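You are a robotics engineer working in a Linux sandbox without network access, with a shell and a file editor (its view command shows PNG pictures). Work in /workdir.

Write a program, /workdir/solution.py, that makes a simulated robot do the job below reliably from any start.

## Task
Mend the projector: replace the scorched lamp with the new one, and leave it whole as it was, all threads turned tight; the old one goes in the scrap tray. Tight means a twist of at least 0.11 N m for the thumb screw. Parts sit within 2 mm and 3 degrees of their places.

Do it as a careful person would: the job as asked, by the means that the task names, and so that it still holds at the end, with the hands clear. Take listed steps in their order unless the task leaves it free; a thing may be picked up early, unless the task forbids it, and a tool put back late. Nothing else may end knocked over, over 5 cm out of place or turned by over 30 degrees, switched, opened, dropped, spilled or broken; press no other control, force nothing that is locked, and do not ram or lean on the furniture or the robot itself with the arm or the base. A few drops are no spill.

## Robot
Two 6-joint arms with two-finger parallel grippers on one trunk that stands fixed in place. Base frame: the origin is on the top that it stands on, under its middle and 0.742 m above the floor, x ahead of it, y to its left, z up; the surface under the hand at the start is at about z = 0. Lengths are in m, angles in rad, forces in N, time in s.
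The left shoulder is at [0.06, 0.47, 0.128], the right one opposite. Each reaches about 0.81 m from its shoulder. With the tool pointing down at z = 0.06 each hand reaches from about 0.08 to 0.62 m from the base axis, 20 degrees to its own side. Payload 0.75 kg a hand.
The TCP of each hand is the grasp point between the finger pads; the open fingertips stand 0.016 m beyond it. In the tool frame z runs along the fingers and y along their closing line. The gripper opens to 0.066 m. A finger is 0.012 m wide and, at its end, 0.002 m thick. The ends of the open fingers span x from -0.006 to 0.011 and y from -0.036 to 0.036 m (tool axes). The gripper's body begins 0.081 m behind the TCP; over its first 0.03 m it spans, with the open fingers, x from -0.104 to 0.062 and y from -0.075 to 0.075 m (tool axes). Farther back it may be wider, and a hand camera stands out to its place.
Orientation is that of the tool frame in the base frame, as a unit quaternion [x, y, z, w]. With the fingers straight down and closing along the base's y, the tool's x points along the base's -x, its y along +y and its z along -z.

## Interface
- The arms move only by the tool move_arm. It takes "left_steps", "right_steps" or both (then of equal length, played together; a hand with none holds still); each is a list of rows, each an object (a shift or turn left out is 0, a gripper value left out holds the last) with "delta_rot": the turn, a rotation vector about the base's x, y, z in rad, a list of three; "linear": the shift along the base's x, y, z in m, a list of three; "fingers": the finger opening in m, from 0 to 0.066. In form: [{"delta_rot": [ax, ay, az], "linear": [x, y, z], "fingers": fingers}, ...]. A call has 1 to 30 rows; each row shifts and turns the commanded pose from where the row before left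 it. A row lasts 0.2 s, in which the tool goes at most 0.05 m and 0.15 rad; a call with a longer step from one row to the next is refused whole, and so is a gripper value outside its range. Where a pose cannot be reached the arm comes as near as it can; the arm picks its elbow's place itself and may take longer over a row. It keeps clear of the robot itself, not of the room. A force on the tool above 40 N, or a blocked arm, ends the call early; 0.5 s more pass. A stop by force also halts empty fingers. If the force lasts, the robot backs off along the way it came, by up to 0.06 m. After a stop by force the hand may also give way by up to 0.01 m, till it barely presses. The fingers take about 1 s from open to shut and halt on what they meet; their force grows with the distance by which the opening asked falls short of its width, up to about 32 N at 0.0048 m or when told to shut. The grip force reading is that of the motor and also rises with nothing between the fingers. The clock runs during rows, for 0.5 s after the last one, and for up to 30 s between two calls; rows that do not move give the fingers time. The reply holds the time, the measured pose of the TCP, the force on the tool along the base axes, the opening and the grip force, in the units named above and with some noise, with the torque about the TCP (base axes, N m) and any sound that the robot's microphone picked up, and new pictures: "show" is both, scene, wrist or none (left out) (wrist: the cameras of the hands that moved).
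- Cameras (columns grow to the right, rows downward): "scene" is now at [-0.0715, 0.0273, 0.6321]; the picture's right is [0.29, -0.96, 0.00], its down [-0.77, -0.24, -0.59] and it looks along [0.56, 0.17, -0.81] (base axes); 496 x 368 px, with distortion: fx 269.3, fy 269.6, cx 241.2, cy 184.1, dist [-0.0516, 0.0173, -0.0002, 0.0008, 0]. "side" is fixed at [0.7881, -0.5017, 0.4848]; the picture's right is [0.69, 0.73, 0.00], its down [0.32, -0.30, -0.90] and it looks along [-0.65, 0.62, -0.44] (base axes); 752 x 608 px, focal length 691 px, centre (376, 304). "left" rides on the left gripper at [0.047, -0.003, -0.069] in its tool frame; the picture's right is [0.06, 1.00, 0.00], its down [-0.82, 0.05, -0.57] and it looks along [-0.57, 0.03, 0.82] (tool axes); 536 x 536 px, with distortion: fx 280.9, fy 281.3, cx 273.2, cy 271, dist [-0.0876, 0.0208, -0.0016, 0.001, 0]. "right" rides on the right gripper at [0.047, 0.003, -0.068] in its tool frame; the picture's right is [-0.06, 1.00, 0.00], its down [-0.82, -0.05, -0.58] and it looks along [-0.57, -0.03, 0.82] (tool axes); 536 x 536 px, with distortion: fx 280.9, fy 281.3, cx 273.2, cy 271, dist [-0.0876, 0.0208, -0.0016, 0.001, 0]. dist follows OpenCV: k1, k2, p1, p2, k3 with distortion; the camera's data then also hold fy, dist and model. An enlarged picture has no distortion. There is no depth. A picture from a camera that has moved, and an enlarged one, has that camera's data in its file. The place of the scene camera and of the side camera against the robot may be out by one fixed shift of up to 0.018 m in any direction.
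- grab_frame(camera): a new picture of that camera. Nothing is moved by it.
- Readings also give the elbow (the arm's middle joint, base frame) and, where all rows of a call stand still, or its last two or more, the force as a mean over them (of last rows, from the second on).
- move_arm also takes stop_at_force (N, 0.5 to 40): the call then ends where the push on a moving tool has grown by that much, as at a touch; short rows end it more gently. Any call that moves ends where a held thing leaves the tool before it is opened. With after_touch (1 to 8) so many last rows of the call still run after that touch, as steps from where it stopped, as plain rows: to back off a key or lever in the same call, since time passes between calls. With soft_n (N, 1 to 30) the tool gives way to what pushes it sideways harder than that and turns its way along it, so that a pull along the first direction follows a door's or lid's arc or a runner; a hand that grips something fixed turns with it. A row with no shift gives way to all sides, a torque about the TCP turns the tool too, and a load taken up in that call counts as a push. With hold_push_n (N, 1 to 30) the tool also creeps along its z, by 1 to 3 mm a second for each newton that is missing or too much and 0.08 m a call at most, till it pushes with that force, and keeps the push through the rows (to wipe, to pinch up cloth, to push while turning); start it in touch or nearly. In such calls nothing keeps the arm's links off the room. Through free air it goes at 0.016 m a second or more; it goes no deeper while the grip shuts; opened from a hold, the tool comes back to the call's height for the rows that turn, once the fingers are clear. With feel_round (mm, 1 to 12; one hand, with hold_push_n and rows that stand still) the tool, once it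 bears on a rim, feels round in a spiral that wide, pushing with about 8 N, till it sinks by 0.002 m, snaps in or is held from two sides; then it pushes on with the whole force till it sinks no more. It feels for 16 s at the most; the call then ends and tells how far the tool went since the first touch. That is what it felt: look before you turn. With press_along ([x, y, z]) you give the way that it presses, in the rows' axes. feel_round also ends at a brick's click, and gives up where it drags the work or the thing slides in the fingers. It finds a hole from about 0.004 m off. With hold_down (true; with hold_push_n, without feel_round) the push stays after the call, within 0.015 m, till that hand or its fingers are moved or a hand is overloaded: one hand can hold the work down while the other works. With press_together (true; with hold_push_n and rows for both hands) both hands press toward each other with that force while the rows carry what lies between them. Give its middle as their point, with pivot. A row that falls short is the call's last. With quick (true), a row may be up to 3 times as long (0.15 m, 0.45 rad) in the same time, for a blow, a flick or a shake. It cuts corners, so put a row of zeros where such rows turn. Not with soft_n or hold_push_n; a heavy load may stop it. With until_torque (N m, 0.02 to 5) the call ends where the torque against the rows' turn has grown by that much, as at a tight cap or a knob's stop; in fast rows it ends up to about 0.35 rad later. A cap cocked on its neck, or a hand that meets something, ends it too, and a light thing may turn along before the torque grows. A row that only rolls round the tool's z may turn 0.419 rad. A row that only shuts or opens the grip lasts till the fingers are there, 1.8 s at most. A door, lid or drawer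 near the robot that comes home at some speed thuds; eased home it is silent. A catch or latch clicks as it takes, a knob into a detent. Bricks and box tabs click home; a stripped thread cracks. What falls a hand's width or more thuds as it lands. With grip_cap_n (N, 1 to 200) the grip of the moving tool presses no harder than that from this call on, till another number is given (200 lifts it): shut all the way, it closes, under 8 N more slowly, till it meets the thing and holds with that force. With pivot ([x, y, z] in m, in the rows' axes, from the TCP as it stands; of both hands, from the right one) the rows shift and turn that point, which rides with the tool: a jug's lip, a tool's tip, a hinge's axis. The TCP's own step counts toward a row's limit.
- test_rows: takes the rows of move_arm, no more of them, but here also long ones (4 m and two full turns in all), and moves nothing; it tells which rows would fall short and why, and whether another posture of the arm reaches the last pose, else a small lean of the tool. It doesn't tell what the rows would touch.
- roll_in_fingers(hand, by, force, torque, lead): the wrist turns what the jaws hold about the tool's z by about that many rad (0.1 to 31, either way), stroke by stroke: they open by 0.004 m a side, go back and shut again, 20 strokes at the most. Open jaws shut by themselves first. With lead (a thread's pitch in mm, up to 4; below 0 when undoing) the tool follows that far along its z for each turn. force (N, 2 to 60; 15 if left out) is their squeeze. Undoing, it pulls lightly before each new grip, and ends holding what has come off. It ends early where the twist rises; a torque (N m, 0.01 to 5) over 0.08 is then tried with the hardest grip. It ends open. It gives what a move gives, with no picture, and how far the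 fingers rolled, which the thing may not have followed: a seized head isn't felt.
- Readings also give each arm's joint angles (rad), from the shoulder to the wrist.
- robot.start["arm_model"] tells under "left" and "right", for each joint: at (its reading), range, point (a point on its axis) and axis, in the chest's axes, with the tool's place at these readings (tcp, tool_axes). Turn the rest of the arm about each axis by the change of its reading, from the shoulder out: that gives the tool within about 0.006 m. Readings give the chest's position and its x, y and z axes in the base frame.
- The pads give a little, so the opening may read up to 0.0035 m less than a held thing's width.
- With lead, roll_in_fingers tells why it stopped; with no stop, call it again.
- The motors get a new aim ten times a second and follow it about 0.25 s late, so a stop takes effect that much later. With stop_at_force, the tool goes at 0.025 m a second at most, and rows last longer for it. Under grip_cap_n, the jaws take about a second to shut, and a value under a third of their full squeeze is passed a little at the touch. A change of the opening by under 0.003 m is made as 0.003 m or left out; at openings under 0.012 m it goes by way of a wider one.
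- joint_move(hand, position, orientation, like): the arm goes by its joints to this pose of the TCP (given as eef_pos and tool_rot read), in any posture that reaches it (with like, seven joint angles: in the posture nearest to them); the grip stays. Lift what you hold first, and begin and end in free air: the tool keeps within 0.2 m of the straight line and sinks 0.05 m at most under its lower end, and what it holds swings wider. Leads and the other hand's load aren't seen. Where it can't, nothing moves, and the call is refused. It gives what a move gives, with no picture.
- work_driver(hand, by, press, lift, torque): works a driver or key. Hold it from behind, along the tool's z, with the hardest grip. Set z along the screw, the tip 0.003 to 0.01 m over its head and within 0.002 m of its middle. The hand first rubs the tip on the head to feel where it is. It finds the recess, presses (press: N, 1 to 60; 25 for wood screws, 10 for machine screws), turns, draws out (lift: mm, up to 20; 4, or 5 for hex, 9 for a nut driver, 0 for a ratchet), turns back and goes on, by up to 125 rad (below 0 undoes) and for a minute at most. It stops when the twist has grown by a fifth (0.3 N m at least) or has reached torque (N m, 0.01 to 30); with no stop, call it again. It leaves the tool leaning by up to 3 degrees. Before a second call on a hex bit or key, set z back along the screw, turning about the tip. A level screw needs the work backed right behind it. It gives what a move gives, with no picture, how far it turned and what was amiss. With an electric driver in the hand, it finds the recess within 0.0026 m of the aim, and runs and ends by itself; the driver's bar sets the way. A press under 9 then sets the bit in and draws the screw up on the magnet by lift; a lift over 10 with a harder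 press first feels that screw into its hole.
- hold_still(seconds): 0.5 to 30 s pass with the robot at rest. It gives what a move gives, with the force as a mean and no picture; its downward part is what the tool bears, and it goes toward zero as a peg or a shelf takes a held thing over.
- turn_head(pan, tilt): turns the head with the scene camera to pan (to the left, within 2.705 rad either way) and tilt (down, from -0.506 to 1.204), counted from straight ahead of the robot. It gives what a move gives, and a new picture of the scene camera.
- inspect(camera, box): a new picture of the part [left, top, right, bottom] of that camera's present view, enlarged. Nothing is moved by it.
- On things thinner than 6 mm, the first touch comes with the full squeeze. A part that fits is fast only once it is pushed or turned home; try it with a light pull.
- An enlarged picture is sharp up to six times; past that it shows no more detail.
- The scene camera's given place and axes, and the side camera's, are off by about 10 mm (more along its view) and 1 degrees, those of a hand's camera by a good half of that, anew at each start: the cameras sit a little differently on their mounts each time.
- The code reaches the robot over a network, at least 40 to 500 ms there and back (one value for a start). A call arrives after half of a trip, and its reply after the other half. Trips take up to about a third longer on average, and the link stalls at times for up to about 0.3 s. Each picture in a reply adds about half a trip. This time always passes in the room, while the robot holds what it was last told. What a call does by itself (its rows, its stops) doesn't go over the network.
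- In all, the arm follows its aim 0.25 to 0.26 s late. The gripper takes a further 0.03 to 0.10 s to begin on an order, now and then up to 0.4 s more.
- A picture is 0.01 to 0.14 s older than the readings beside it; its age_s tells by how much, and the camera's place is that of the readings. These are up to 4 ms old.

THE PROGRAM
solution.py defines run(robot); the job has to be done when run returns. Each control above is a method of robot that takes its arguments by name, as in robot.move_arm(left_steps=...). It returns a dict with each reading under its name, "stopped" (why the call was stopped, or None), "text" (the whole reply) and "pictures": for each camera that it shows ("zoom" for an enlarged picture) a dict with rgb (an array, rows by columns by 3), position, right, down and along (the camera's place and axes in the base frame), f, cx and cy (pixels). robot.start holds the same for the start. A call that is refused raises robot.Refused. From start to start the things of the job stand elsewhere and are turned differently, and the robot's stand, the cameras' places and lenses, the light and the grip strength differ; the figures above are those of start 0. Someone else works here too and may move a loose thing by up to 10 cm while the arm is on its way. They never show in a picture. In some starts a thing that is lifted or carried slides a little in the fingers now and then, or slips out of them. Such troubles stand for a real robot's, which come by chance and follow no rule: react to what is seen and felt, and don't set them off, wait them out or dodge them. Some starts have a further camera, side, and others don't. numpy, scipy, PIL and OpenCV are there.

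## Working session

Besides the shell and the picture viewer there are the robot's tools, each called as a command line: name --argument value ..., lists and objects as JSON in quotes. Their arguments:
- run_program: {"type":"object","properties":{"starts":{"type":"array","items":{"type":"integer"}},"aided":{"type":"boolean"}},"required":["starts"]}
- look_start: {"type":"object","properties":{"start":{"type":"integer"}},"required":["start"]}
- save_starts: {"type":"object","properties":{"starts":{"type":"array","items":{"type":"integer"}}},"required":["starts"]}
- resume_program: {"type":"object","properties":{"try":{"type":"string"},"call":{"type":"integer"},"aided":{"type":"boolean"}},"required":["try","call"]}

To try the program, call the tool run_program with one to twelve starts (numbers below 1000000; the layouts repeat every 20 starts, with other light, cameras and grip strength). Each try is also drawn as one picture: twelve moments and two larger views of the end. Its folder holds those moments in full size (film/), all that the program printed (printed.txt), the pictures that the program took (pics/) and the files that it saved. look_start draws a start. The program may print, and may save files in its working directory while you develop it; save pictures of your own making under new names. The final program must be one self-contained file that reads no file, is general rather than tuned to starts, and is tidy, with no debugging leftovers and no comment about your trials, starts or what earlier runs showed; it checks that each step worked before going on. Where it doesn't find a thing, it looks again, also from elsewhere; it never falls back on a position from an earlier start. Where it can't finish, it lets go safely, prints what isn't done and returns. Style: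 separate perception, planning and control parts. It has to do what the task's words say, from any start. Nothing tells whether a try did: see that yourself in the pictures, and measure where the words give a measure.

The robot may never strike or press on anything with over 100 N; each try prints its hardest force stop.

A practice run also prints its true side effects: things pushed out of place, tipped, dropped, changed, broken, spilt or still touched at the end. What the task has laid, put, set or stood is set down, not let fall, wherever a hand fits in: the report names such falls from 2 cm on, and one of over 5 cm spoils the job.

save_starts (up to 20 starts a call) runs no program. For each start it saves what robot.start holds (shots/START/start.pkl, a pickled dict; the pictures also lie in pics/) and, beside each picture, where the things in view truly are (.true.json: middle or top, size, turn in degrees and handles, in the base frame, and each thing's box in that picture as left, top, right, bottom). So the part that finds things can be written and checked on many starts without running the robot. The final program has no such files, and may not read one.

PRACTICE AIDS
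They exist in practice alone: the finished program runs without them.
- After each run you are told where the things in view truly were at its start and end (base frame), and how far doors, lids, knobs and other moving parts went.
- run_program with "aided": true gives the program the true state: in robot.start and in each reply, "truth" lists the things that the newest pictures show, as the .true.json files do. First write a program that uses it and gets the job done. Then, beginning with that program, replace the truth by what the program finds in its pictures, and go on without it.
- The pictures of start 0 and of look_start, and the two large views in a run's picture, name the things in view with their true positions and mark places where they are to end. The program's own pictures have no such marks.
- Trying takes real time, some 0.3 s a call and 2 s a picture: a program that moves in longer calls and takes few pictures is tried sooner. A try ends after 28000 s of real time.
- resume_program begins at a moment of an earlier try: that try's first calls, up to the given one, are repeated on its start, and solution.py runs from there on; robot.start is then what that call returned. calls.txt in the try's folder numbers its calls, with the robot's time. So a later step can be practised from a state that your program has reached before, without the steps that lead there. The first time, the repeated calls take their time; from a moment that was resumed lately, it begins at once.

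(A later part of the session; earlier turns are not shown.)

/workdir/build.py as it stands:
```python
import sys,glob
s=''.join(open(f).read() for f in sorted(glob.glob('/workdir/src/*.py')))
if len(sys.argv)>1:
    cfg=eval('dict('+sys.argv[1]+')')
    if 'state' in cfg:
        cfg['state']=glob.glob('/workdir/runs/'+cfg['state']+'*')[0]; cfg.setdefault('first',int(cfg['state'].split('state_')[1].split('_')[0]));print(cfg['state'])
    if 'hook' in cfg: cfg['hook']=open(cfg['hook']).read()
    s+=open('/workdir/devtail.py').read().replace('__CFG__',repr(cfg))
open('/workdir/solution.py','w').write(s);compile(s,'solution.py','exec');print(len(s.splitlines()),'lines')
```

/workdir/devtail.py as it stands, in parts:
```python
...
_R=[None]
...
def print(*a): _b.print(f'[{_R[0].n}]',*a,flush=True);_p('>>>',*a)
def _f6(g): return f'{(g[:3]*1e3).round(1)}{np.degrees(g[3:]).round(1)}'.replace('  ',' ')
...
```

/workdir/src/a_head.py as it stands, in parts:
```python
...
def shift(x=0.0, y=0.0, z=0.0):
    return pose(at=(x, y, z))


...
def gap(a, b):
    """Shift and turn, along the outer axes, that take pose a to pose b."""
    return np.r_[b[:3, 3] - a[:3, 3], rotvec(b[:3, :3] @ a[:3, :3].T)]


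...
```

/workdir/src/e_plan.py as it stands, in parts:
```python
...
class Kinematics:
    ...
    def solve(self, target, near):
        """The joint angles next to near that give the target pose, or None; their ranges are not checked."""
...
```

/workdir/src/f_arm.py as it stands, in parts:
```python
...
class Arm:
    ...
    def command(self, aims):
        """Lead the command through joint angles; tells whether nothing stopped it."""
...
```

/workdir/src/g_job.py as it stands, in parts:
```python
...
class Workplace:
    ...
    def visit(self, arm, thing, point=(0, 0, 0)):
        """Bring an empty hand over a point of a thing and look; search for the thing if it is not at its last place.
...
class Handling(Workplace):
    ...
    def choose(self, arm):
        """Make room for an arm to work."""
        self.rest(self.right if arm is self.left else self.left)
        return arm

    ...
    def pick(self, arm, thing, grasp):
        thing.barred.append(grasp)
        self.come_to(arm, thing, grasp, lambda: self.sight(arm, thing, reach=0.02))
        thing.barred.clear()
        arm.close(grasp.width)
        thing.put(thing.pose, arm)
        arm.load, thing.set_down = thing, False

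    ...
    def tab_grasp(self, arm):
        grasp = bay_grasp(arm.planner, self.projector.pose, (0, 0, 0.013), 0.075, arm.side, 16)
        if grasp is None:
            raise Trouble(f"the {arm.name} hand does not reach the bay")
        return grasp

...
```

run_program --starts '[37,39,42,56,64,84,158]' --aided true

```text
start 37: the program ran to its end; ended at 390 s after 218 calls; force stops 0; side effects: svc lamp old is still touched; picture: runs/072_start37/film.png
truly, at the start (base frame, m): lamp cover middle [0.221, -0.002, 0.115], turned -90.0 degrees; new lamp middle [0.302, 0.304, 0.03], turned 26.0 degrees; thumb screw middle [0.221, 0.054, 0.113], turned -90.0 degrees; thumb screw middle [0.221, -0.058, 0.113], turned -90.0 degrees; scrap tray top [0.24, -0.26, 0.004], turned -90.0 degrees; white projector middle [0.251, 0.05, 0.054], turned -90.0 degrees; leaflet middle [0.513, 0.046, 0.133], turned -91.0 degrees; scrap tray middle [0.24, -0.26, 0.014], turned -90.0 degrees
truly, at the end (base frame, m): lamp cover middle [0.176, 0.154, 0.12], turned -135.0 degrees; new lamp middle [0.302, 0.304, 0.03], turned 26.0 degrees; thumb screw middle [0.215, 0.193, 0.117], turned -44.0 degrees; thumb screw middle [0.137, 0.114, 0.117], turned -44.0 degrees; scorched lamp middle [0.22, -0.01, 0.074], turned -89.0 degrees; scrap tray top [0.24, -0.26, 0.004], turned -90.0 degrees; white projector middle [0.249, 0.042, 0.054], turned -89.0 degrees; scrap tray middle [0.24, -0.26, 0.014], turned -90.0 degrees; leaflet middle [0.513, 0.046, 0.133], turned -91.0 degrees; slide clicker middle [0.63, 0.63, 0.009], turned -65.0 degrees
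[212] 4 [0. 0. 0.][0. 0. 0.] [0.5, 2.8, -0.7] None
[213] 8 [ 0. 0. -0.][-0.1 0.1 0.2] [0.0, 1.8, -14.4] None
[214] 12 [-0.1 -2.2 0.1][-0.8 -0.  0.2] [0.8, 1.9, -14.2] None
[215] 16 [-0.7 -3.8 0.1][-1.3 0.1 0.3] [0.5, 1.1, -18.3] None
[216] 20 [-1.1 -6.1 0.1][-2.  0.3 0.5] [-1.1, -2.2, -20.7] None
[217] 24 [-1. -7.  1.7][-2.5 0.3 0.7] [-0.9, -2.9, -22.7] None
[218] 28 [-0.3 -6.8 9.5][-2.5 0.3 0.6] [0.6, -2.6, -9.4] pop
[218] END t 390 cpu 13

start 39: the program ran to its end; ended at 355 s after 221 calls; force stops 0; side effects: svc lamp old is still touched; picture: runs/072_start39/film.png
truly, at the start (base frame, m): lamp cover middle [0.271, -0.052, 0.115], turned -90.0 degrees; new lamp middle [0.082, 0.208, 0.03], turned -18.0 degrees; thumb screw middle [0.271, 0.004, 0.113], turned -90.0 degrees; thumb screw middle [0.271, -0.108, 0.113], turned -90.0 degrees; scrap tray top [0.29, -0.31, 0.004], turned -90.0 degrees; white projector middle [0.3, 0.0, 0.054], turned -90.0 degrees; scrap tray middle [0.29, -0.31, 0.014], turned -90.0 degrees; leaflet middle [0.604, -0.129, 0.133], turned -75.0 degrees
truly, at the end (base frame, m): lamp cover middle [0.224, 0.12, 0.12], turned -132.0 degrees; new lamp middle [0.082, 0.208, 0.03], turned -18.0 degrees; thumb screw middle [0.262, 0.161, 0.117], turned -85.0 degrees; thumb screw middle [0.186, 0.077, 0.117], turned -41.0 degrees; scorched lamp middle [0.27, -0.053, 0.068], turned -90.0 degrees; scrap tray top [0.29, -0.31, 0.004], turned -90.0 degrees; white projector middle [0.3, -0.002, 0.054], turned -90.0 degrees; scrap tray middle [0.29, -0.31, 0.014], turned -90.0 degrees; leaflet middle [0.604, -0.129, 0.133], turned -75.0 degrees; slide clicker middle [0.68, 0.58, 0.009], turned -65.0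 degrees
[219] 4 [-0. 0. -0.][-0.1 -0.1 -0. ] [0.0, 0.2, -11.3] None
[220] 8 [-0.  0.  0.1][-0.4 -0.1 -0. ] [-1.5, -0.8, -16.4] None
[221] 12 [-0.5 -0.6 3.1][-1.  0.3 0.1] [-1.0, 0.6, -6.6] pop
[221] END t 354 cpu 11

start 42: the program ran to its end; ended at 357 s after 217 calls; force stops 0; side effects: svc lamp old is still touched; picture: runs/072_start42/film.png
truly, at the start (base frame, m): lamp cover middle [0.221, 0.048, 0.115], turned -90.0 degrees; new lamp middle [0.289, 0.446, 0.03], turned 122.0 degrees; thumb screw middle [0.221, 0.104, 0.113], turned -90.0 degrees; thumb screw middle [0.221, -0.008, 0.113], turned -90.0 degrees; scrap tray top [0.24, -0.21, 0.004], turned -90.0 degrees; white projector middle [0.25, 0.1, 0.054], turned -90.0 degrees; leaflet middle [0.558, 0.119, 0.133], turned -79.0 degrees; scrap tray middle [0.24, -0.21, 0.014], turned -90.0 degrees; coiled network cable middle [0.61, -0.42, 0.01], turned -50.0 degrees
truly, at the end (base frame, m): lamp cover middle [0.169, 0.216, 0.12], turned -132.0 degrees; new lamp middle [0.289, 0.446, 0.03], turned 122.0 degrees; thumb screw middle [0.207, 0.257, 0.117], turned -44.0 degrees; thumb screw middle [0.132, 0.174, 0.117], turned -85.0 degrees; scorched lamp middle [0.221, 0.044, 0.071], turned -90.0 degrees; scrap tray top [0.24, -0.21, 0.004], turned -90.0 degrees; white projector middle [0.249, 0.095, 0.054], turned -89.0 degrees; scrap tray middle [0.24, -0.21, 0.014], turned -90.0 degrees; leaflet middle [0.558, 0.119, 0.133], turned -79.0 degrees; slide clicker middle [0.63, 0.68, 0.009], turned -65.0 degrees
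[213] 4 [-0.1 0. -0. ][-0. 0. -0.] [-2.0, -4.2, -6.9] None
[214] 8 [-0.2 -1.  0.1][-0.2 0.  0.3] [-2.0, -2.1, -15.3] None
[215] 12 [-0.8 -2.3 0.1][-0.8 0.2 0.6] [-2.3, -5.8, -16.7] None
[216] 16 [-1.2 -4.4 0.3][-1.5 0.3 0.8] [-3.0, -8.1, -18.7] None
[217] 20 [-0.5 -3.8 5.8][-1.7 0.5 0.6] [0.4, -4.6, -6.9] pop
[217] END t 357 cpu 13

start 56: the program ran to its end; ended at 358 s after 207 calls; force stops 0; side effects: svc lamp old is still touched; picture: runs/072_start56/film.png
truly, at the start (base frame, m): lamp cover middle [0.171, -0.002, 0.115], turned -90.0 degrees; new lamp middle [0.238, 0.329, 0.03], turned 46.0 degrees; thumb screw middle [0.171, 0.054, 0.113], turned -90.0 degrees; thumb screw middle [0.171, -0.058, 0.113], turned -90.0 degrees; scrap tray top [0.19, -0.26, 0.004], turned -90.0 degrees; white projector middle [0.201, 0.05, 0.054], turned -90.0 degrees; leaflet middle [0.506, -0.065, 0.133], turned -81.0 degrees; scrap tray middle [0.19, -0.26, 0.014], turned -90.0 degrees
truly, at the end (base frame, m): lamp cover middle [0.125, 0.164, 0.12], turned -134.0 degrees; new lamp middle [0.238, 0.329, 0.03], turned 46.0 degrees; thumb screw middle [0.165, 0.203, 0.117], turned -52.0 degrees; thumb screw middle [0.086, 0.123, 0.117], turned -40.0 degrees; scorched lamp middle [0.171, -0.004, 0.068], turned -90.0 degrees; scrap tray top [0.19, -0.26, 0.004], turned -90.0 degrees; white projector middle [0.2, 0.047, 0.054], turned -90.0 degrees; scrap tray middle [0.19, -0.26, 0.014], turned -90.0 degrees; leaflet middle [0.506, -0.065, 0.133], turned -81.0 degrees; slide clicker middle [0.58, 0.63, 0.009], turned -65.0 degrees
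[205] 4 [-0.2 0.3 0. ][-0.4 0.1 0.1] [-0.5, 0.3, -10.4] None
[206] 8 [-0.3 -0.7 -0.1][-0.7 0.2 0.1] [-0.7, -1.1, -16.3] None
[207] 12 [-0.1 -1.7 3.3][-1.4 0.4 -0.2] [0.2, -3.8, -6.1] pop
[207] END t 358 cpu 12

start 64: the program ran to its end; ended at 351 s after 209 calls; force stops 0; side effects: svc lamp old is still touched; picture: runs/072_start64/film.png
truly, at the start (base frame, m): lamp cover middle [0.271, -0.052, 0.115], turned -90.0 degrees; new lamp middle [0.211, 0.266, 0.03], turned 37.0 degrees; thumb screw middle [0.271, 0.004, 0.113], turned -90.0 degrees; thumb screw middle [0.271, -0.108, 0.113], turned -90.0 degrees; scrap tray top [0.29, -0.31, 0.004], turned -90.0 degrees; white projector middle [0.3, 0.0, 0.054], turned -90.0 degrees; scrap tray middle [0.29, -0.31, 0.014], turned -90.0 degrees; leaflet middle [0.551, 0.055, 0.133], turned -96.0 degrees
truly, at the end (base frame, m): lamp cover middle [0.232, 0.106, 0.12], turned -135.0 degrees; new lamp middle [0.211, 0.266, 0.03], turned 37.0 degrees; thumb screw middle [0.272, 0.147, 0.117], turned -49.0 degrees; thumb screw middle [0.193, 0.067, 0.117], turned -49.0 degrees; scorched lamp middle [0.269, -0.058, 0.069], turned -90.0 degrees; scrap tray top [0.29, -0.31, 0.004], turned -90.0 degrees; white projector middle [0.298, -0.006, 0.054], turned -90.0 degrees; scrap tray middle [0.29, -0.31, 0.014], turned -90.0 degrees; leaflet middle [0.551, 0.055, 0.133], turned -96.0 degrees; slide clicker middle [0.68, 0.58, 0.009], turned -65.0 degrees
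[205] 4 [ 0. -0.1 0.1][-0.1 -0.1 -0. ] [0.7, 2.6, -4.0] None
[206] 8 [ 0. -0.1 0.1][-0.1 -0.1 -0. ] [-0.9, 2.0, -12.3] None
[207] 12 [-0.8 -2.5 0.1][-0.7 0.2 0.1] [0.1, 1.0, -17.6] None
[208] 16 [-2. -5.  0.1][-1.5 0.6 0.4] [-2.4, -2.6, -20.9] None
[209] 20 [-1. -5.4 4.9][-1.9 0.8 0.4] [-1.9, -3.9, -7.0] pop
[209] END t 351 cpu 12

start 84: the program ran to its end; ended at 381 s after 208 calls; force stops 0; side effects: svc lamp old is still touched; picture: runs/072_start84/film.png
truly, at the start (base frame, m): lamp cover middle [0.271, -0.052, 0.115], turned -90.0 degrees; new lamp middle [0.211, 0.266, 0.03], turned 37.0 degrees; thumb screw middle [0.271, 0.004, 0.113], turned -90.0 degrees; thumb screw middle [0.271, -0.108, 0.113], turned -90.0 degrees; scrap tray top [0.29, -0.31, 0.004], turned -90.0 degrees; white projector middle [0.3, 0.0, 0.054], turned -90.0 degrees; leaflet middle [0.551, 0.055, 0.133], turned -96.0 degrees; scrap tray middle [0.29, -0.31, 0.014], turned -90.0 degrees
truly, at the end (base frame, m): lamp cover middle [0.229, 0.119, 0.12], turned -135.0 degrees; new lamp middle [0.211, 0.266, 0.03], turned 37.0 degrees; thumb screw middle [0.269, 0.158, 0.117], turned -49.0 degrees; thumb screw middle [0.189, 0.079, 0.117], turned -54.0 degrees; scorched lamp middle [0.271, -0.053, 0.068], turned -90.0 degrees; scrap tray top [0.29, -0.31, 0.004], turned -90.0 degrees; white projector middle [0.3, 0.0, 0.054], turned -90.0 degrees; scrap tray middle [0.29, -0.31, 0.014], turned -90.0 degrees; leaflet middle [0.551, 0.055, 0.133], turned -96.0 degrees; slide clicker middle [0.68, 0.58, 0.009], turned -65.0 degrees
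[207] 4 [ 0. -0.1 0. ][-0. 0. 0.] [0.4, 1.6, -3.5] None
[208] 8 [ 0. -1.  2.9][-0.3 0.1 0.1] [0.1, 1.2, -5.8] pop
[208] END t 380 cpu 12

start 158: the program ran to its end; ended at 342 s after 211 calls; force stops 0; side effects: svc lamp old is still touched; picture: runs/072_start158/film.png
truly, at the start (base frame, m): lamp cover middle [0.171, 0.048, 0.115], turned -90.0 degrees; new lamp middle [-0.017, 0.273, 0.03], turned -76.0 degrees; thumb screw middle [0.171, 0.104, 0.113], turned -90.0 degrees; thumb screw middle [0.171, -0.008, 0.113], turned -90.0 degrees; scrap tray top [0.19, -0.21, 0.004], turned -90.0 degrees; leaflet middle [0.498, 0.157, 0.133], turned -102.0 degrees; white projector middle [0.2, 0.1, 0.054], turned -90.0 degrees; coiled network cable middle [0.56, -0.42, 0.01], turned -50.0 degrees; scrap tray middle [0.19, -0.21, 0.014], turned -90.0 degrees
truly, at the end (base frame, m): lamp cover middle [0.127, 0.214, 0.12], turned -135.0 degrees; new lamp middle [-0.017, 0.273, 0.03], turned -76.0 degrees; thumb screw middle [0.166, 0.254, 0.117], turned -50.0 degrees; thumb screw middle [0.087, 0.175, 0.117], turned -50.0 degrees; scorched lamp middle [0.171, 0.045, 0.073], turned -90.0 degrees; scrap tray top [0.19, -0.21, 0.004], turned -90.0 degrees; white projector middle [0.2, 0.098, 0.054], turned -90.0 degrees; scrap tray middle [0.19, -0.21, 0.014], turned -90.0 degrees; leaflet middle [0.498, 0.157, 0.133], turned -102.0 degrees; slide clicker middle [0.58, 0.68, 0.009], turned -65.0 degrees
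[207] 4 [-0. -0.1 -0. ][ 0. -0. -0.] [1.5, 7.6, -0.4] None
[208] 8 [0. 0. 0.][0. 0. 0.] [1.3, 4.2, 0.1] None
[209] 12 [-0. -0.1 -0. ][ 0. -0. -0.] [1.6, 6.4, -8.6] None
[210] 16 [-0.5 -1.8 0.3][-0.6 0.3 0. ] [0.1, 4.4, -12.5] None
[211] 20 [-0.1 -2.5 8.7][-0.9 0.3 -0.3] [1.1, 0.2, -5.9] pop
[211] END t 342 cpu 12
```

```bash
cd /workdir && cat > h_pull2.py <<'E'
def experiment(job):
    arm, lamp = job.choose(job.right), job.old_lamp
    job.visit(arm, lamp)
    job.pick(arm, lamp, job.tab_grasp(arm))
    seated = arm.pose;arm.heard=''
    goal=arm.kinematics.solve(shift(z=.004)@seated,arm.joints)
    for k in range(1,12):
        arm.command([goal+arm.trail*(k>1)])
        print(4*k,_f6(gap(seated,arm.pose)),_R[0].last['right_wrist_force'],_R[0].last.get('heard') or '')
        if 'pop' in arm.heard: break
    raise SystemExit
if k==5: experiment(job)
E
python3 build.py "halt=0,hook='h_pull2.py',skip=(1,)"
```

```text
2128 lines
```

run_program --starts '[37,39,42,56,64,158]' --aided true

```text
start 37: the program ran to its end; ended at 400 s after 223 calls; force stops 0; side effects: svc lamp old is still touched; picture: runs/073_start37/film.png
truly, at the start (base frame, m): lamp cover middle [0.221, -0.002, 0.115], turned -90.0 degrees; new lamp middle [0.302, 0.304, 0.03], turned 26.0 degrees; thumb screw middle [0.221, 0.054, 0.113], turned -90.0 degrees; thumb screw middle [0.221, -0.058, 0.113], turned -90.0 degrees; scrap tray top [0.24, -0.26, 0.004], turned -90.0 degrees; white projector middle [0.251, 0.05, 0.054], turned -90.0 degrees; leaflet middle [0.513, 0.046, 0.133], turned -91.0 degrees; scrap tray middle [0.24, -0.26, 0.014], turned -90.0 degrees
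truly, at the end (base frame, m): lamp cover middle [0.172, 0.171, 0.12], turned -134.0 degrees; new lamp middle [0.302, 0.304, 0.03], turned 26.0 degrees; thumb screw middle [0.21, 0.211, 0.116], turned -52.0 degrees; thumb screw middle [0.133, 0.13, 0.118], turned -85.0 degrees; scorched lamp middle [0.222, -0.001, 0.068], turned -90.0 degrees; scrap tray top [0.24, -0.26, 0.004], turned -90.0 degrees; white projector middle [0.251, 0.051, 0.056], turned -90.0 degrees; scrap tray middle [0.24, -0.26, 0.014], turned -90.0 degrees; leaflet middle [0.513, 0.046, 0.133], turned -91.0 degrees; slide clicker middle [0.63, 0.63, 0.009], turned -65.0 degrees
[213] 4 [ 0. -0. 0.][ 0. -0. -0.] [1.9, 3.7, 0.1] 
[214] 8 [-0. 0. -0.][-0.2 -0.1 -0.2] [0.8, 1.8, -12.8] 
[215] 12 [-0.7 -3.2 0.1][-1.1 0.2 0. ] [-0.1, 0.8, -16.7] 
[216] 16 [-0.7 -3.2 -0. ][-1.1 0.2 0. ] [-0.4, -0.9, -16.5] 
[217] 20 [-0.7 -3.2 0.1][-1.1 0.2 0. ] [-0.8, -1.7, -15.4] 
[218] 24 [-3.5 -1.  0.4][-0.7 0.6 -0.5] [-1.9, -4.3, -14.6] 
[219] 28 [-2.8 0.5 0.9][-0.2 0.4 -0.1] [-2.3, -1.8, -14.5] 
[220] 32 [-2.7 0.5 0.9][-0.2 0.3 -0.1] [-4.2, -5.2, -17.9] 
[221] 36 [-2.3 0.3 0.9][-0.2 0.3 0. ] [-4.3, -5.5, -19.0] 
[222] 40 [ 1.1 -0.7 2.9][-0.4 -0.  0.9] [-2.5, -1.0, -17.9] 
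[223] 44 [1.4 1.1 3.5][ 0. -0.4 0.3] [0.4, 4.0, -14.7] 
[223] END t 400 cpu 10

start 39: the program ran to its end; ended at 376 s after 242 calls; force stops 0; side effects: svc lamp old is still touched; picture: runs/073_start39/film.png
truly, at the start (base frame, m): lamp cover middle [0.271, -0.052, 0.115], turned -90.0 degrees; new lamp middle [0.082, 0.208, 0.03], turned -18.0 degrees; thumb screw middle [0.271, 0.004, 0.113], turned -90.0 degrees; thumb screw middle [0.271, -0.108, 0.113], turned -90.0 degrees; scrap tray top [0.29, -0.31, 0.004], turned -90.0 degrees; white projector middle [0.3, 0.0, 0.054], turned -90.0 degrees; scrap tray middle [0.29, -0.31, 0.014], turned -90.0 degrees; leaflet middle [0.604, -0.129, 0.133], turned -75.0 degrees
truly, at the end (base frame, m): lamp cover middle [0.227, 0.116, 0.12], turned -135.0 degrees; new lamp middle [0.082, 0.208, 0.03], turned -18.0 degrees; thumb screw middle [0.265, 0.155, 0.117], turned -38.0 degrees; thumb screw middle [0.186, 0.075, 0.117], turned -43.0 degrees; scorched lamp middle [0.271, -0.053, 0.07], turned -90.0 degrees; scrap tray top [0.29, -0.31, 0.004], turned -90.0 degrees; white projector middle [0.299, -0.002, 0.054], turned -90.0 degrees; scrap tray middle [0.29, -0.31, 0.014], turned -90.0 degrees; leaflet middle [0.604, -0.129, 0.133], turned -75.0 degrees; slide clicker middle [0.68, 0.58, 0.009], turned -65.0 degrees
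[240] 4 [ 0. -0. 0.][ 0.  0. -0.1] [-0.6, 0.1, -1.1] 
[241] 8 [-0.9 -1.4 0.2][-0.5 0.3 0.1] [-0.5, -0.4, -12.1] 
[242] 12 [-0. -0.7 5.5][-0.7 0.4 0.2] [-2.2, -4.3, -6.2] pop
[242] END t 376 cpu 12

start 42: the program ran to its end; ended at 352 s after 219 calls; force stops 0; side effects: svc lamp old is still touched; picture: runs/073_start42/film.png
truly, at the start (base frame, m): lamp cover middle [0.221, 0.048, 0.115], turned -90.0 degrees; new lamp middle [0.289, 0.446, 0.03], turned 122.0 degrees; thumb screw middle [0.221, 0.104, 0.113], turned -90.0 degrees; thumb screw middle [0.221, -0.008, 0.113], turned -90.0 degrees; scrap tray top [0.24, -0.21, 0.004], turned -90.0 degrees; white projector middle [0.25, 0.1, 0.054], turned -90.0 degrees; leaflet middle [0.558, 0.119, 0.133], turned -79.0 degrees; scrap tray middle [0.24, -0.21, 0.014], turned -90.0 degrees; coiled network cable middle [0.61, -0.42, 0.01], turned -50.0 degrees
truly, at the end (base frame, m): lamp cover middle [0.175, 0.216, 0.12], turned -135.0 degrees; new lamp middle [0.289, 0.446, 0.03], turned 122.0 degrees; thumb screw middle [0.215, 0.256, 0.117], turned -46.0 degrees; thumb screw middle [0.136, 0.177, 0.117], turned -46.0 degrees; scorched lamp middle [0.22, 0.047, 0.065], turned -90.0 degrees; scrap tray top [0.24, -0.21, 0.004], turned -90.0 degrees; white projector middle [0.25, 0.099, 0.054], turned -90.0 degrees; scrap tray middle [0.24, -0.21, 0.014], turned -90.0 degrees; leaflet middle [0.558, 0.119, 0.133], turned -79.0 degrees; slide clicker middle [0.63, 0.68, 0.009], turned -65.0 degrees
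[209] 4 [-0.1 0. -0. ][-0. 0. -0.] [-0.7, -2.0, -5.2] 
[210] 8 [-0.1 -1.1 0.2][-0.5 0.1 0.1] [-0.5, -1.6, -9.1] 
[211] 12 [-0.3 -1.1 0.2][-0.5 0.2 0. ] [0.6, 3.8, -7.6] 
[212] 16 [-0.3 -1.4 0.2][-0.6 0.1 0. ] [2.6, 7.6, -1.8] 
[213] 20 [-0.4 -1.3 0.2][-0.7 -0.1 -0. ] [0.4, -0.8, -11.6] 
[214] 24 [-0.4 -1.3 0.2][-0.7 -0.  0. ] [0.9, 5.0, -11.8] 
[215] 28 [-0.3 -1.4 0.3][-0.6 0.2 -0. ] [0.4, 1.3, -12.9] 
[216] 32 [-0.1 -1.5 0.3][-0.6 0.2 0.1] [2.7, 5.8, -13.0] 
[217] 36 [-0.2 -1.4 0.3][-0.6 0.2 0.1] [1.8, 7.8, -13.0] 
[218] 40 [-0.3 -1.3 0.3][-0.6 0.2 -0. ] [1.7, 3.0, -14.8] 
[219] 44 [-0.8 -1.  0.5][-0.5 0.3 -0.2] [0.8, 2.5, -15.5] 
[219] END t 352 cpu 10

start 56: the program ran to its end; ended at 368 s after 217 calls; force stops 0; side effects: svc lamp old is still touched; picture: runs/073_start56/film.png
truly, at the start (base frame, m): lamp cover middle [0.171, -0.002, 0.115], turned -90.0 degrees; new lamp middle [0.238, 0.329, 0.03], turned 46.0 degrees; thumb screw middle [0.171, 0.054, 0.113], turned -90.0 degrees; thumb screw middle [0.171, -0.058, 0.113], turned -90.0 degrees; scrap tray top [0.19, -0.26, 0.004], turned -90.0 degrees; white projector middle [0.201, 0.05, 0.054], turned -90.0 degrees; leaflet middle [0.506, -0.065, 0.133], turned -81.0 degrees; scrap tray middle [0.19, -0.26, 0.014], turned -90.0 degrees
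truly, at the end (base frame, m): lamp cover middle [0.126, 0.166, 0.12], turned -134.0 degrees; new lamp middle [0.238, 0.329, 0.03], turned 46.0 degrees; thumb screw middle [0.165, 0.205, 0.117], turned -51.0 degrees; thumb screw middle [0.087, 0.126, 0.117], turned -44.0 degrees; scorched lamp middle [0.171, -0.002, 0.066], turned -90.0 degrees; scrap tray top [0.19, -0.26, 0.004], turned -90.0 degrees; white projector middle [0.2, 0.05, 0.055], turned -90.0 degrees; scrap tray middle [0.19, -0.26, 0.014], turned -90.0 degrees; leaflet middle [0.506, -0.065, 0.133], turned -81.0 degrees; slide clicker middle [0.58, 0.63, 0.009], turned -65.0 degrees
[207] 4 [0. 0. 0.][0. 0. 0.] [-0.2, 0.0, -9.8] 
[208] 8 [-0.1 -0.3 0.1][-0.1 -0.  0.1] [0.1, 3.1, -14.9] 
[209] 12 [-0.3 -3.1 0.2][-1.1 0.  0.1] [-0.1, -3.2, -18.2] 
[210] 16 [-0.3 -3.1 0.2][-1.1 0.  0.1] [-1.1, -4.9, -18.4] 
[211] 20 [-0.3 -3.  0.3][-1.  0.4 0.1] [-2.4, -4.8, -17.2] 
[212] 24 [-4.1 -0.2 0.9][-0.3 0.5 -0.4] [-1.3, -2.6, -15.0] 
[213] 28 [-4.1 -0.3 0.9][-0.5 0.5 -0.4] [-3.2, -5.4, -18.3] 
[214] 32 [-3.9 -0.4 0.9][-0.5 0.3 -0.2] [-4.5, -6.6, -16.7] 
[215] 36 [-1.8 -0.7 1. ][-0.4 0.2 0.4] [-3.4, -7.2, -18.7] 
[216] 40 [ 0.1 -0.2 1.8][-0.3 -0.3 0.8] [-3.0, -2.7, -16.6] 
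[217] 44 [ 0.1 -0.1 1.8][-0.3 -0.3 0.8] [-3.1, -3.2, -21.3] 
[217] END t 368 cpu 10

start 64: the program ran to its end; ended at 385 s after 235 calls; force stops 0; side effects: svc lamp old is still touched; picture: runs/073_start64/film.png
truly, at the start (base frame, m): lamp cover middle [0.271, -0.052, 0.115], turned -90.0 degrees; new lamp middle [0.211, 0.266, 0.03], turned 37.0 degrees; thumb screw middle [0.271, 0.004, 0.113], turned -90.0 degrees; thumb screw middle [0.271, -0.108, 0.113], turned -90.0 degrees; scrap tray top [0.29, -0.31, 0.004], turned -90.0 degrees; white projector middle [0.3, 0.0, 0.054], turned -90.0 degrees; scrap tray middle [0.29, -0.31, 0.014], turned -90.0 degrees; leaflet middle [0.551, 0.055, 0.133], turned -96.0 degrees
truly, at the end (base frame, m): lamp cover middle [0.235, 0.118, 0.121], turned -135.0 degrees; new lamp middle [0.211, 0.266, 0.03], turned 37.0 degrees; thumb screw middle [0.274, 0.156, 0.117], turned -88.0 degrees; thumb screw middle [0.194, 0.078, 0.118], turned -47.0 degrees; scorched lamp middle [0.272, -0.052, 0.068], turned -90.0 degrees; scrap tray top [0.29, -0.31, 0.004], turned -90.0 degrees; white projector middle [0.301, 0.0, 0.056], turned -90.0 degrees; scrap tray middle [0.29, -0.31, 0.014], turned -90.0 degrees; leaflet middle [0.551, 0.055, 0.133], turned -96.0 degrees; slide clicker middle [0.68, 0.58, 0.009], turned -65.0 degrees
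[225] 4 [0. 0. 0.1][-0. -0. -0.] [-0.2, 0.6, -6.3] 
[226] 8 [-0.4 -0.9 -0.1][-0.3 -0.  0.2] [-0.6, 1.7, -15.0] 
[227] 12 [-1.2 -2.8 0.2][-1.1 0.2 0.3] [-0.1, 0.1, -15.1] 
[228] 16 [-1.2 -2.8 0.3][-0.9 0.4 0.4] [-1.8, -1.1, -18.0] 
[229] 20 [-1.2 -2.8 0.3][-0.8 0.4 0.3] [-3.7, -4.4, -19.2] 
[230] 24 [-2.4 -1.7 0.4][-0.8 0.5 -0.2] [-4.0, -7.4, -16.9] 
[231] 28 [-3.2 -0.8 0.5][-0.5 0.8 -0.4] [-5.2, -7.5, -15.7] 
[232] 32 [-2.1 -0.2 0.9][-0.4 0.4 0. ] [-5.1, -8.7, -17.7] 
[233] 36 [-1. -0.4 1.2][-0.4 0.  0.2] [-6.6, -7.4, -17.9] 
[234] 40 [0.8 0.4 3. ][-0.2 -0.1 0.4] [-6.1, -8.9, -20.5] 
[235] 44 [1.2 0.9 3.2][ 0.1 -0.2 0.4] [-2.2, -1.7, -18.8] 
[235] END t 385 cpu 10

start 158: the program ran to its end; ended at 352 s after 216 calls; force stops 0; side effects: svc lamp old is still touched; picture: runs/073_start158/film.png
truly, at the start (base frame, m): lamp cover middle [0.171, 0.048, 0.115], turned -90.0 degrees; new lamp middle [-0.017, 0.273, 0.03], turned -76.0 degrees; thumb screw middle [0.171, 0.104, 0.113], turned -90.0 degrees; thumb screw middle [0.171, -0.008, 0.113], turned -90.0 degrees; scrap tray top [0.19, -0.21, 0.004], turned -90.0 degrees; leaflet middle [0.498, 0.157, 0.133], turned -102.0 degrees; white projector middle [0.2, 0.1, 0.054], turned -90.0 degrees; coiled network cable middle [0.56, -0.42, 0.01], turned -50.0 degrees; scrap tray middle [0.19, -0.21, 0.014], turned -90.0 degrees
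truly, at the end (base frame, m): lamp cover middle [0.127, 0.214, 0.12], turned -134.0 degrees; new lamp middle [-0.017, 0.273, 0.03], turned -76.0 degrees; thumb screw middle [0.165, 0.254, 0.117], turned -80.0 degrees; thumb screw middle [0.087, 0.174, 0.117], turned -48.0 degrees; scorched lamp middle [0.171, 0.046, 0.069], turned -90.0 degrees; scrap tray top [0.19, -0.21, 0.004], turned -90.0 degrees; white projector middle [0.2, 0.098, 0.054], turned -90.0 degrees; scrap tray middle [0.19, -0.21, 0.014], turned -90.0 degrees; leaflet middle [0.498, 0.157, 0.133], turned -102.0 degrees; slide clicker middle [0.58, 0.68, 0.009], turned -65.0 degrees
[212] 4 [-0. 0. 0.][0. 0. 0.] [-0.3, -3.1, -6.9] 
[213] 8 [-0.1 -0.2 0.1][-0.3 0.1 0.1] [-0.8, -1.8, -15.0] 
[214] 12 [ 0.1 -0.8 0.1][-0.5 -0.  0.2] [0.1, -1.4, -12.6] 
[215] 16 [ 0. -1.6 -0. ][-0.7 -0.1 0.2] [-0.8, -1.0, -17.4] 
[216] 20 [ 0.6 -1.5 4.4][-0.7 0.2 0.2] [2.2, 8.5, -3.1] pop
[216] END t 352 cpu 10
```

```bash
cd /workdir && ls && wc -l src/*.py && cat h_pull.py && grep -n "def scrap_old_lamp" -A70 src/g_job.py
```

```text
__pycache__
ana1.py
ana2.py
build.py
dev.py
devtail.py
dl.sh
e1.py
e2.py
e3.py
e_ramp.py
e_self.py
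ed.py
exp.py
fitbay.py
fitfing.py
fitlamp.py
fitproj.py
h_dith.py
h_drop.py
h_drop2.py
h_drop3.py
h_drop4.py
h_entry.py
h_entry2.py
h_free.py
h_light.py
h_pull.py
h_pull2.py
h_self.py
h_stuck.py
h_stuck2.py
h_tap.py
h_tight.py
lampres.pkl
lampres_base_head.pkl
lampset.pkl
lampset0.pkl
mdl.py
mk_exp.py
mont.py
old
pics
proj.pkl
rum.txt
runs
shots
solution.py
src
st_back.pkl
st_cov.pkl
st_loose.pkl
st_open.pkl
st_r.pkl
st_t1.pkl
start0
t149.py
t160.py
t18.py
t_78.py
t_all.py
t_bay.py
t_col.py
t_cov.py
t_foot.py
t_lampfind.py
t_lampset.py
t_lampset2.py
t_lampshow.py
t_pop.py
t_rum.py
t_self.py
t_self2.py
t_show.py
t_slip.py
t_spots.py
t_tips.py
t_tray.py
t_weak.py
t_weak2.py
tbias.py
tcmd.py
tcov.py
tdrops.py
tdrops2.py
tdyn.py
tentry.py
tentry2.py
tfind.py
tl1.py
tl2.py
tlabel.py
tlabel2.py
tlamp.py
tlead.py
tlift.py
tloc.py
tlog.py
tmask.py
tmc.py
tplan.py
tpop.py
trec.py
tscrew.py
tseq.py
v
x_eject.py
xv.py
   76 src/a_head.py
  330 src/b_fit.py
  112 src/c_shapes.py
  202 src/d_find.py
  339 src/e_plan.py
  276 src/f_arm.py
  687 src/g_job.py
 2022 total
def experiment(job):
    arm, lamp = job.choose(job.right), job.old_lamp
    job.visit(arm, lamp)
    job.pick(arm, lamp, job.tab_grasp(arm))
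    seated = arm.pose;arm.heard=''
    for k in range(1,16):
        arm.command([arm.kinematics.solve(shift(z=.004*k)@seated,arm.joints)])
        print(4*k,_f6(gap(seated,arm.pose)),_R[0].last['right_wrist_force'],_R[0].last.get('heard'))
        if 'pop' in arm.heard: break
    raise SystemExit
if k==5: experiment(job)
531:    def scrap_old_lamp(self):
532-        arm, lamp = self.choose(self.right), self.old_lamp
533-        self.visit(arm, self.tray)
534-        self.visit(arm, lamp)
535-        if self.in_bay(lamp):
536-            self.pick(arm, lamp, self.tab_grasp(arm))
537-            seated = arm.pose
538-            for force in range(4, 40, 4):
539-                arm.push(force * Z)
540-                if arm.pose[2, 3] > seated[2, 3] + 0.003:
541-                    break
542-            arm.move(shift(z=0.067 - self.on_projector(lamp)[2, 3]) @ arm.pose, 0.005)
543-        else:
544-            grasps = self.lamp_planner(arm, lamp).picks(lamp.pose)
545-            if self.in_tray(lamp) and (lamp.set_down or not grasps):
546-                return
547-            if not grasps:
548-                raise Trouble("the old lamp cannot be gripped where it lies")
549-            self.pick(arm, lamp, grasps[0])
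550-        self.lay_in_tray(arm)
551-        self.sight(arm, lamp)
552-        if not self.in_tray(lamp):
553-            raise Trouble("the old lamp is not in the tray")
554-
555-    def in_tray(self, lamp):
556-        return np.all(np.abs(apply(inv(self.tray.pose) @ lamp.pose, LAMP_BOX.mean(0))) < [0.05, 0.065, 0.06])
557-
558-    def lay_in_tray(self, arm):
559-        lamp = self.old_lamp
560-        for _ in range(3):
561-            spot = self.tray.pose[:3, 3] + TRAY_FLOOR * Z
562-            place = self.lamp_planner(arm, lamp).put_away(lamp.pose, lamp.local, arm.opening + 0.017, [spot])
563-            if place is None:
564-                raise Trouble("the hand has no room in the tray")
565-            self.carry(arm, shift(z=0.045) @ place)
566-            _, missing = self.glance(arm, lamp, self.tray, reach=0.03)
567-            if self.tray in missing:
568-                self.survey(self.tray)
569-            offset = self.tray.pose[:3, 3] + TRAY_FLOOR * Z - spot
570-            if np.linalg.norm(offset) < 0.03:
571-                return self.set_down(arm, pose(at=offset) @ place)
572-        raise Trouble("the tray does not stay in its place")
573-
574-    def lay_on_table(self, arm):
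575-        lamp = arm.load
576-        planner = self.lamp_planner(arm, lamp)
577-        place = planner.put_away(lamp.pose, lamp.local, arm.opening + 0.017, planner.spots)
578-        if place is None:
579-            raise Trouble(f"there is no room for the {lamp.name}")
580-        self.carry(arm, shift(z=0.02) @ place)
581-        self.glance(arm, lamp)
582-        self.set_down(arm, place)
583-
584-    def stand_new_lamp(self):
585-        """Get the new lamp upright, turned so that its tab can be taken for the bay."""
586-        arm, lamp = self.choose(self.left), self.new_lamp
587-        for _ in range(5):
588-            self.visit(arm, lamp)
589-            for room, leeway in self.MARGINS:
590-                self.leeway = leeway
591-                planner = self.lamp_planner(arm, lamp, room)
592-                if self.in_bay(lamp) or planner.ready(lamp.pose):
593-                    return
594-                move = planner.next_move(lamp.pose)
595-                if move is not None:
596-                    break
597-            else:
598-                raise Trouble("the new lamp cannot be gripped where it lies")
599-            grasp, place = move
600-            self.pick(arm, lamp, grasp)
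601-            self.carry(arm, shift(z=0.02) @ place)
```

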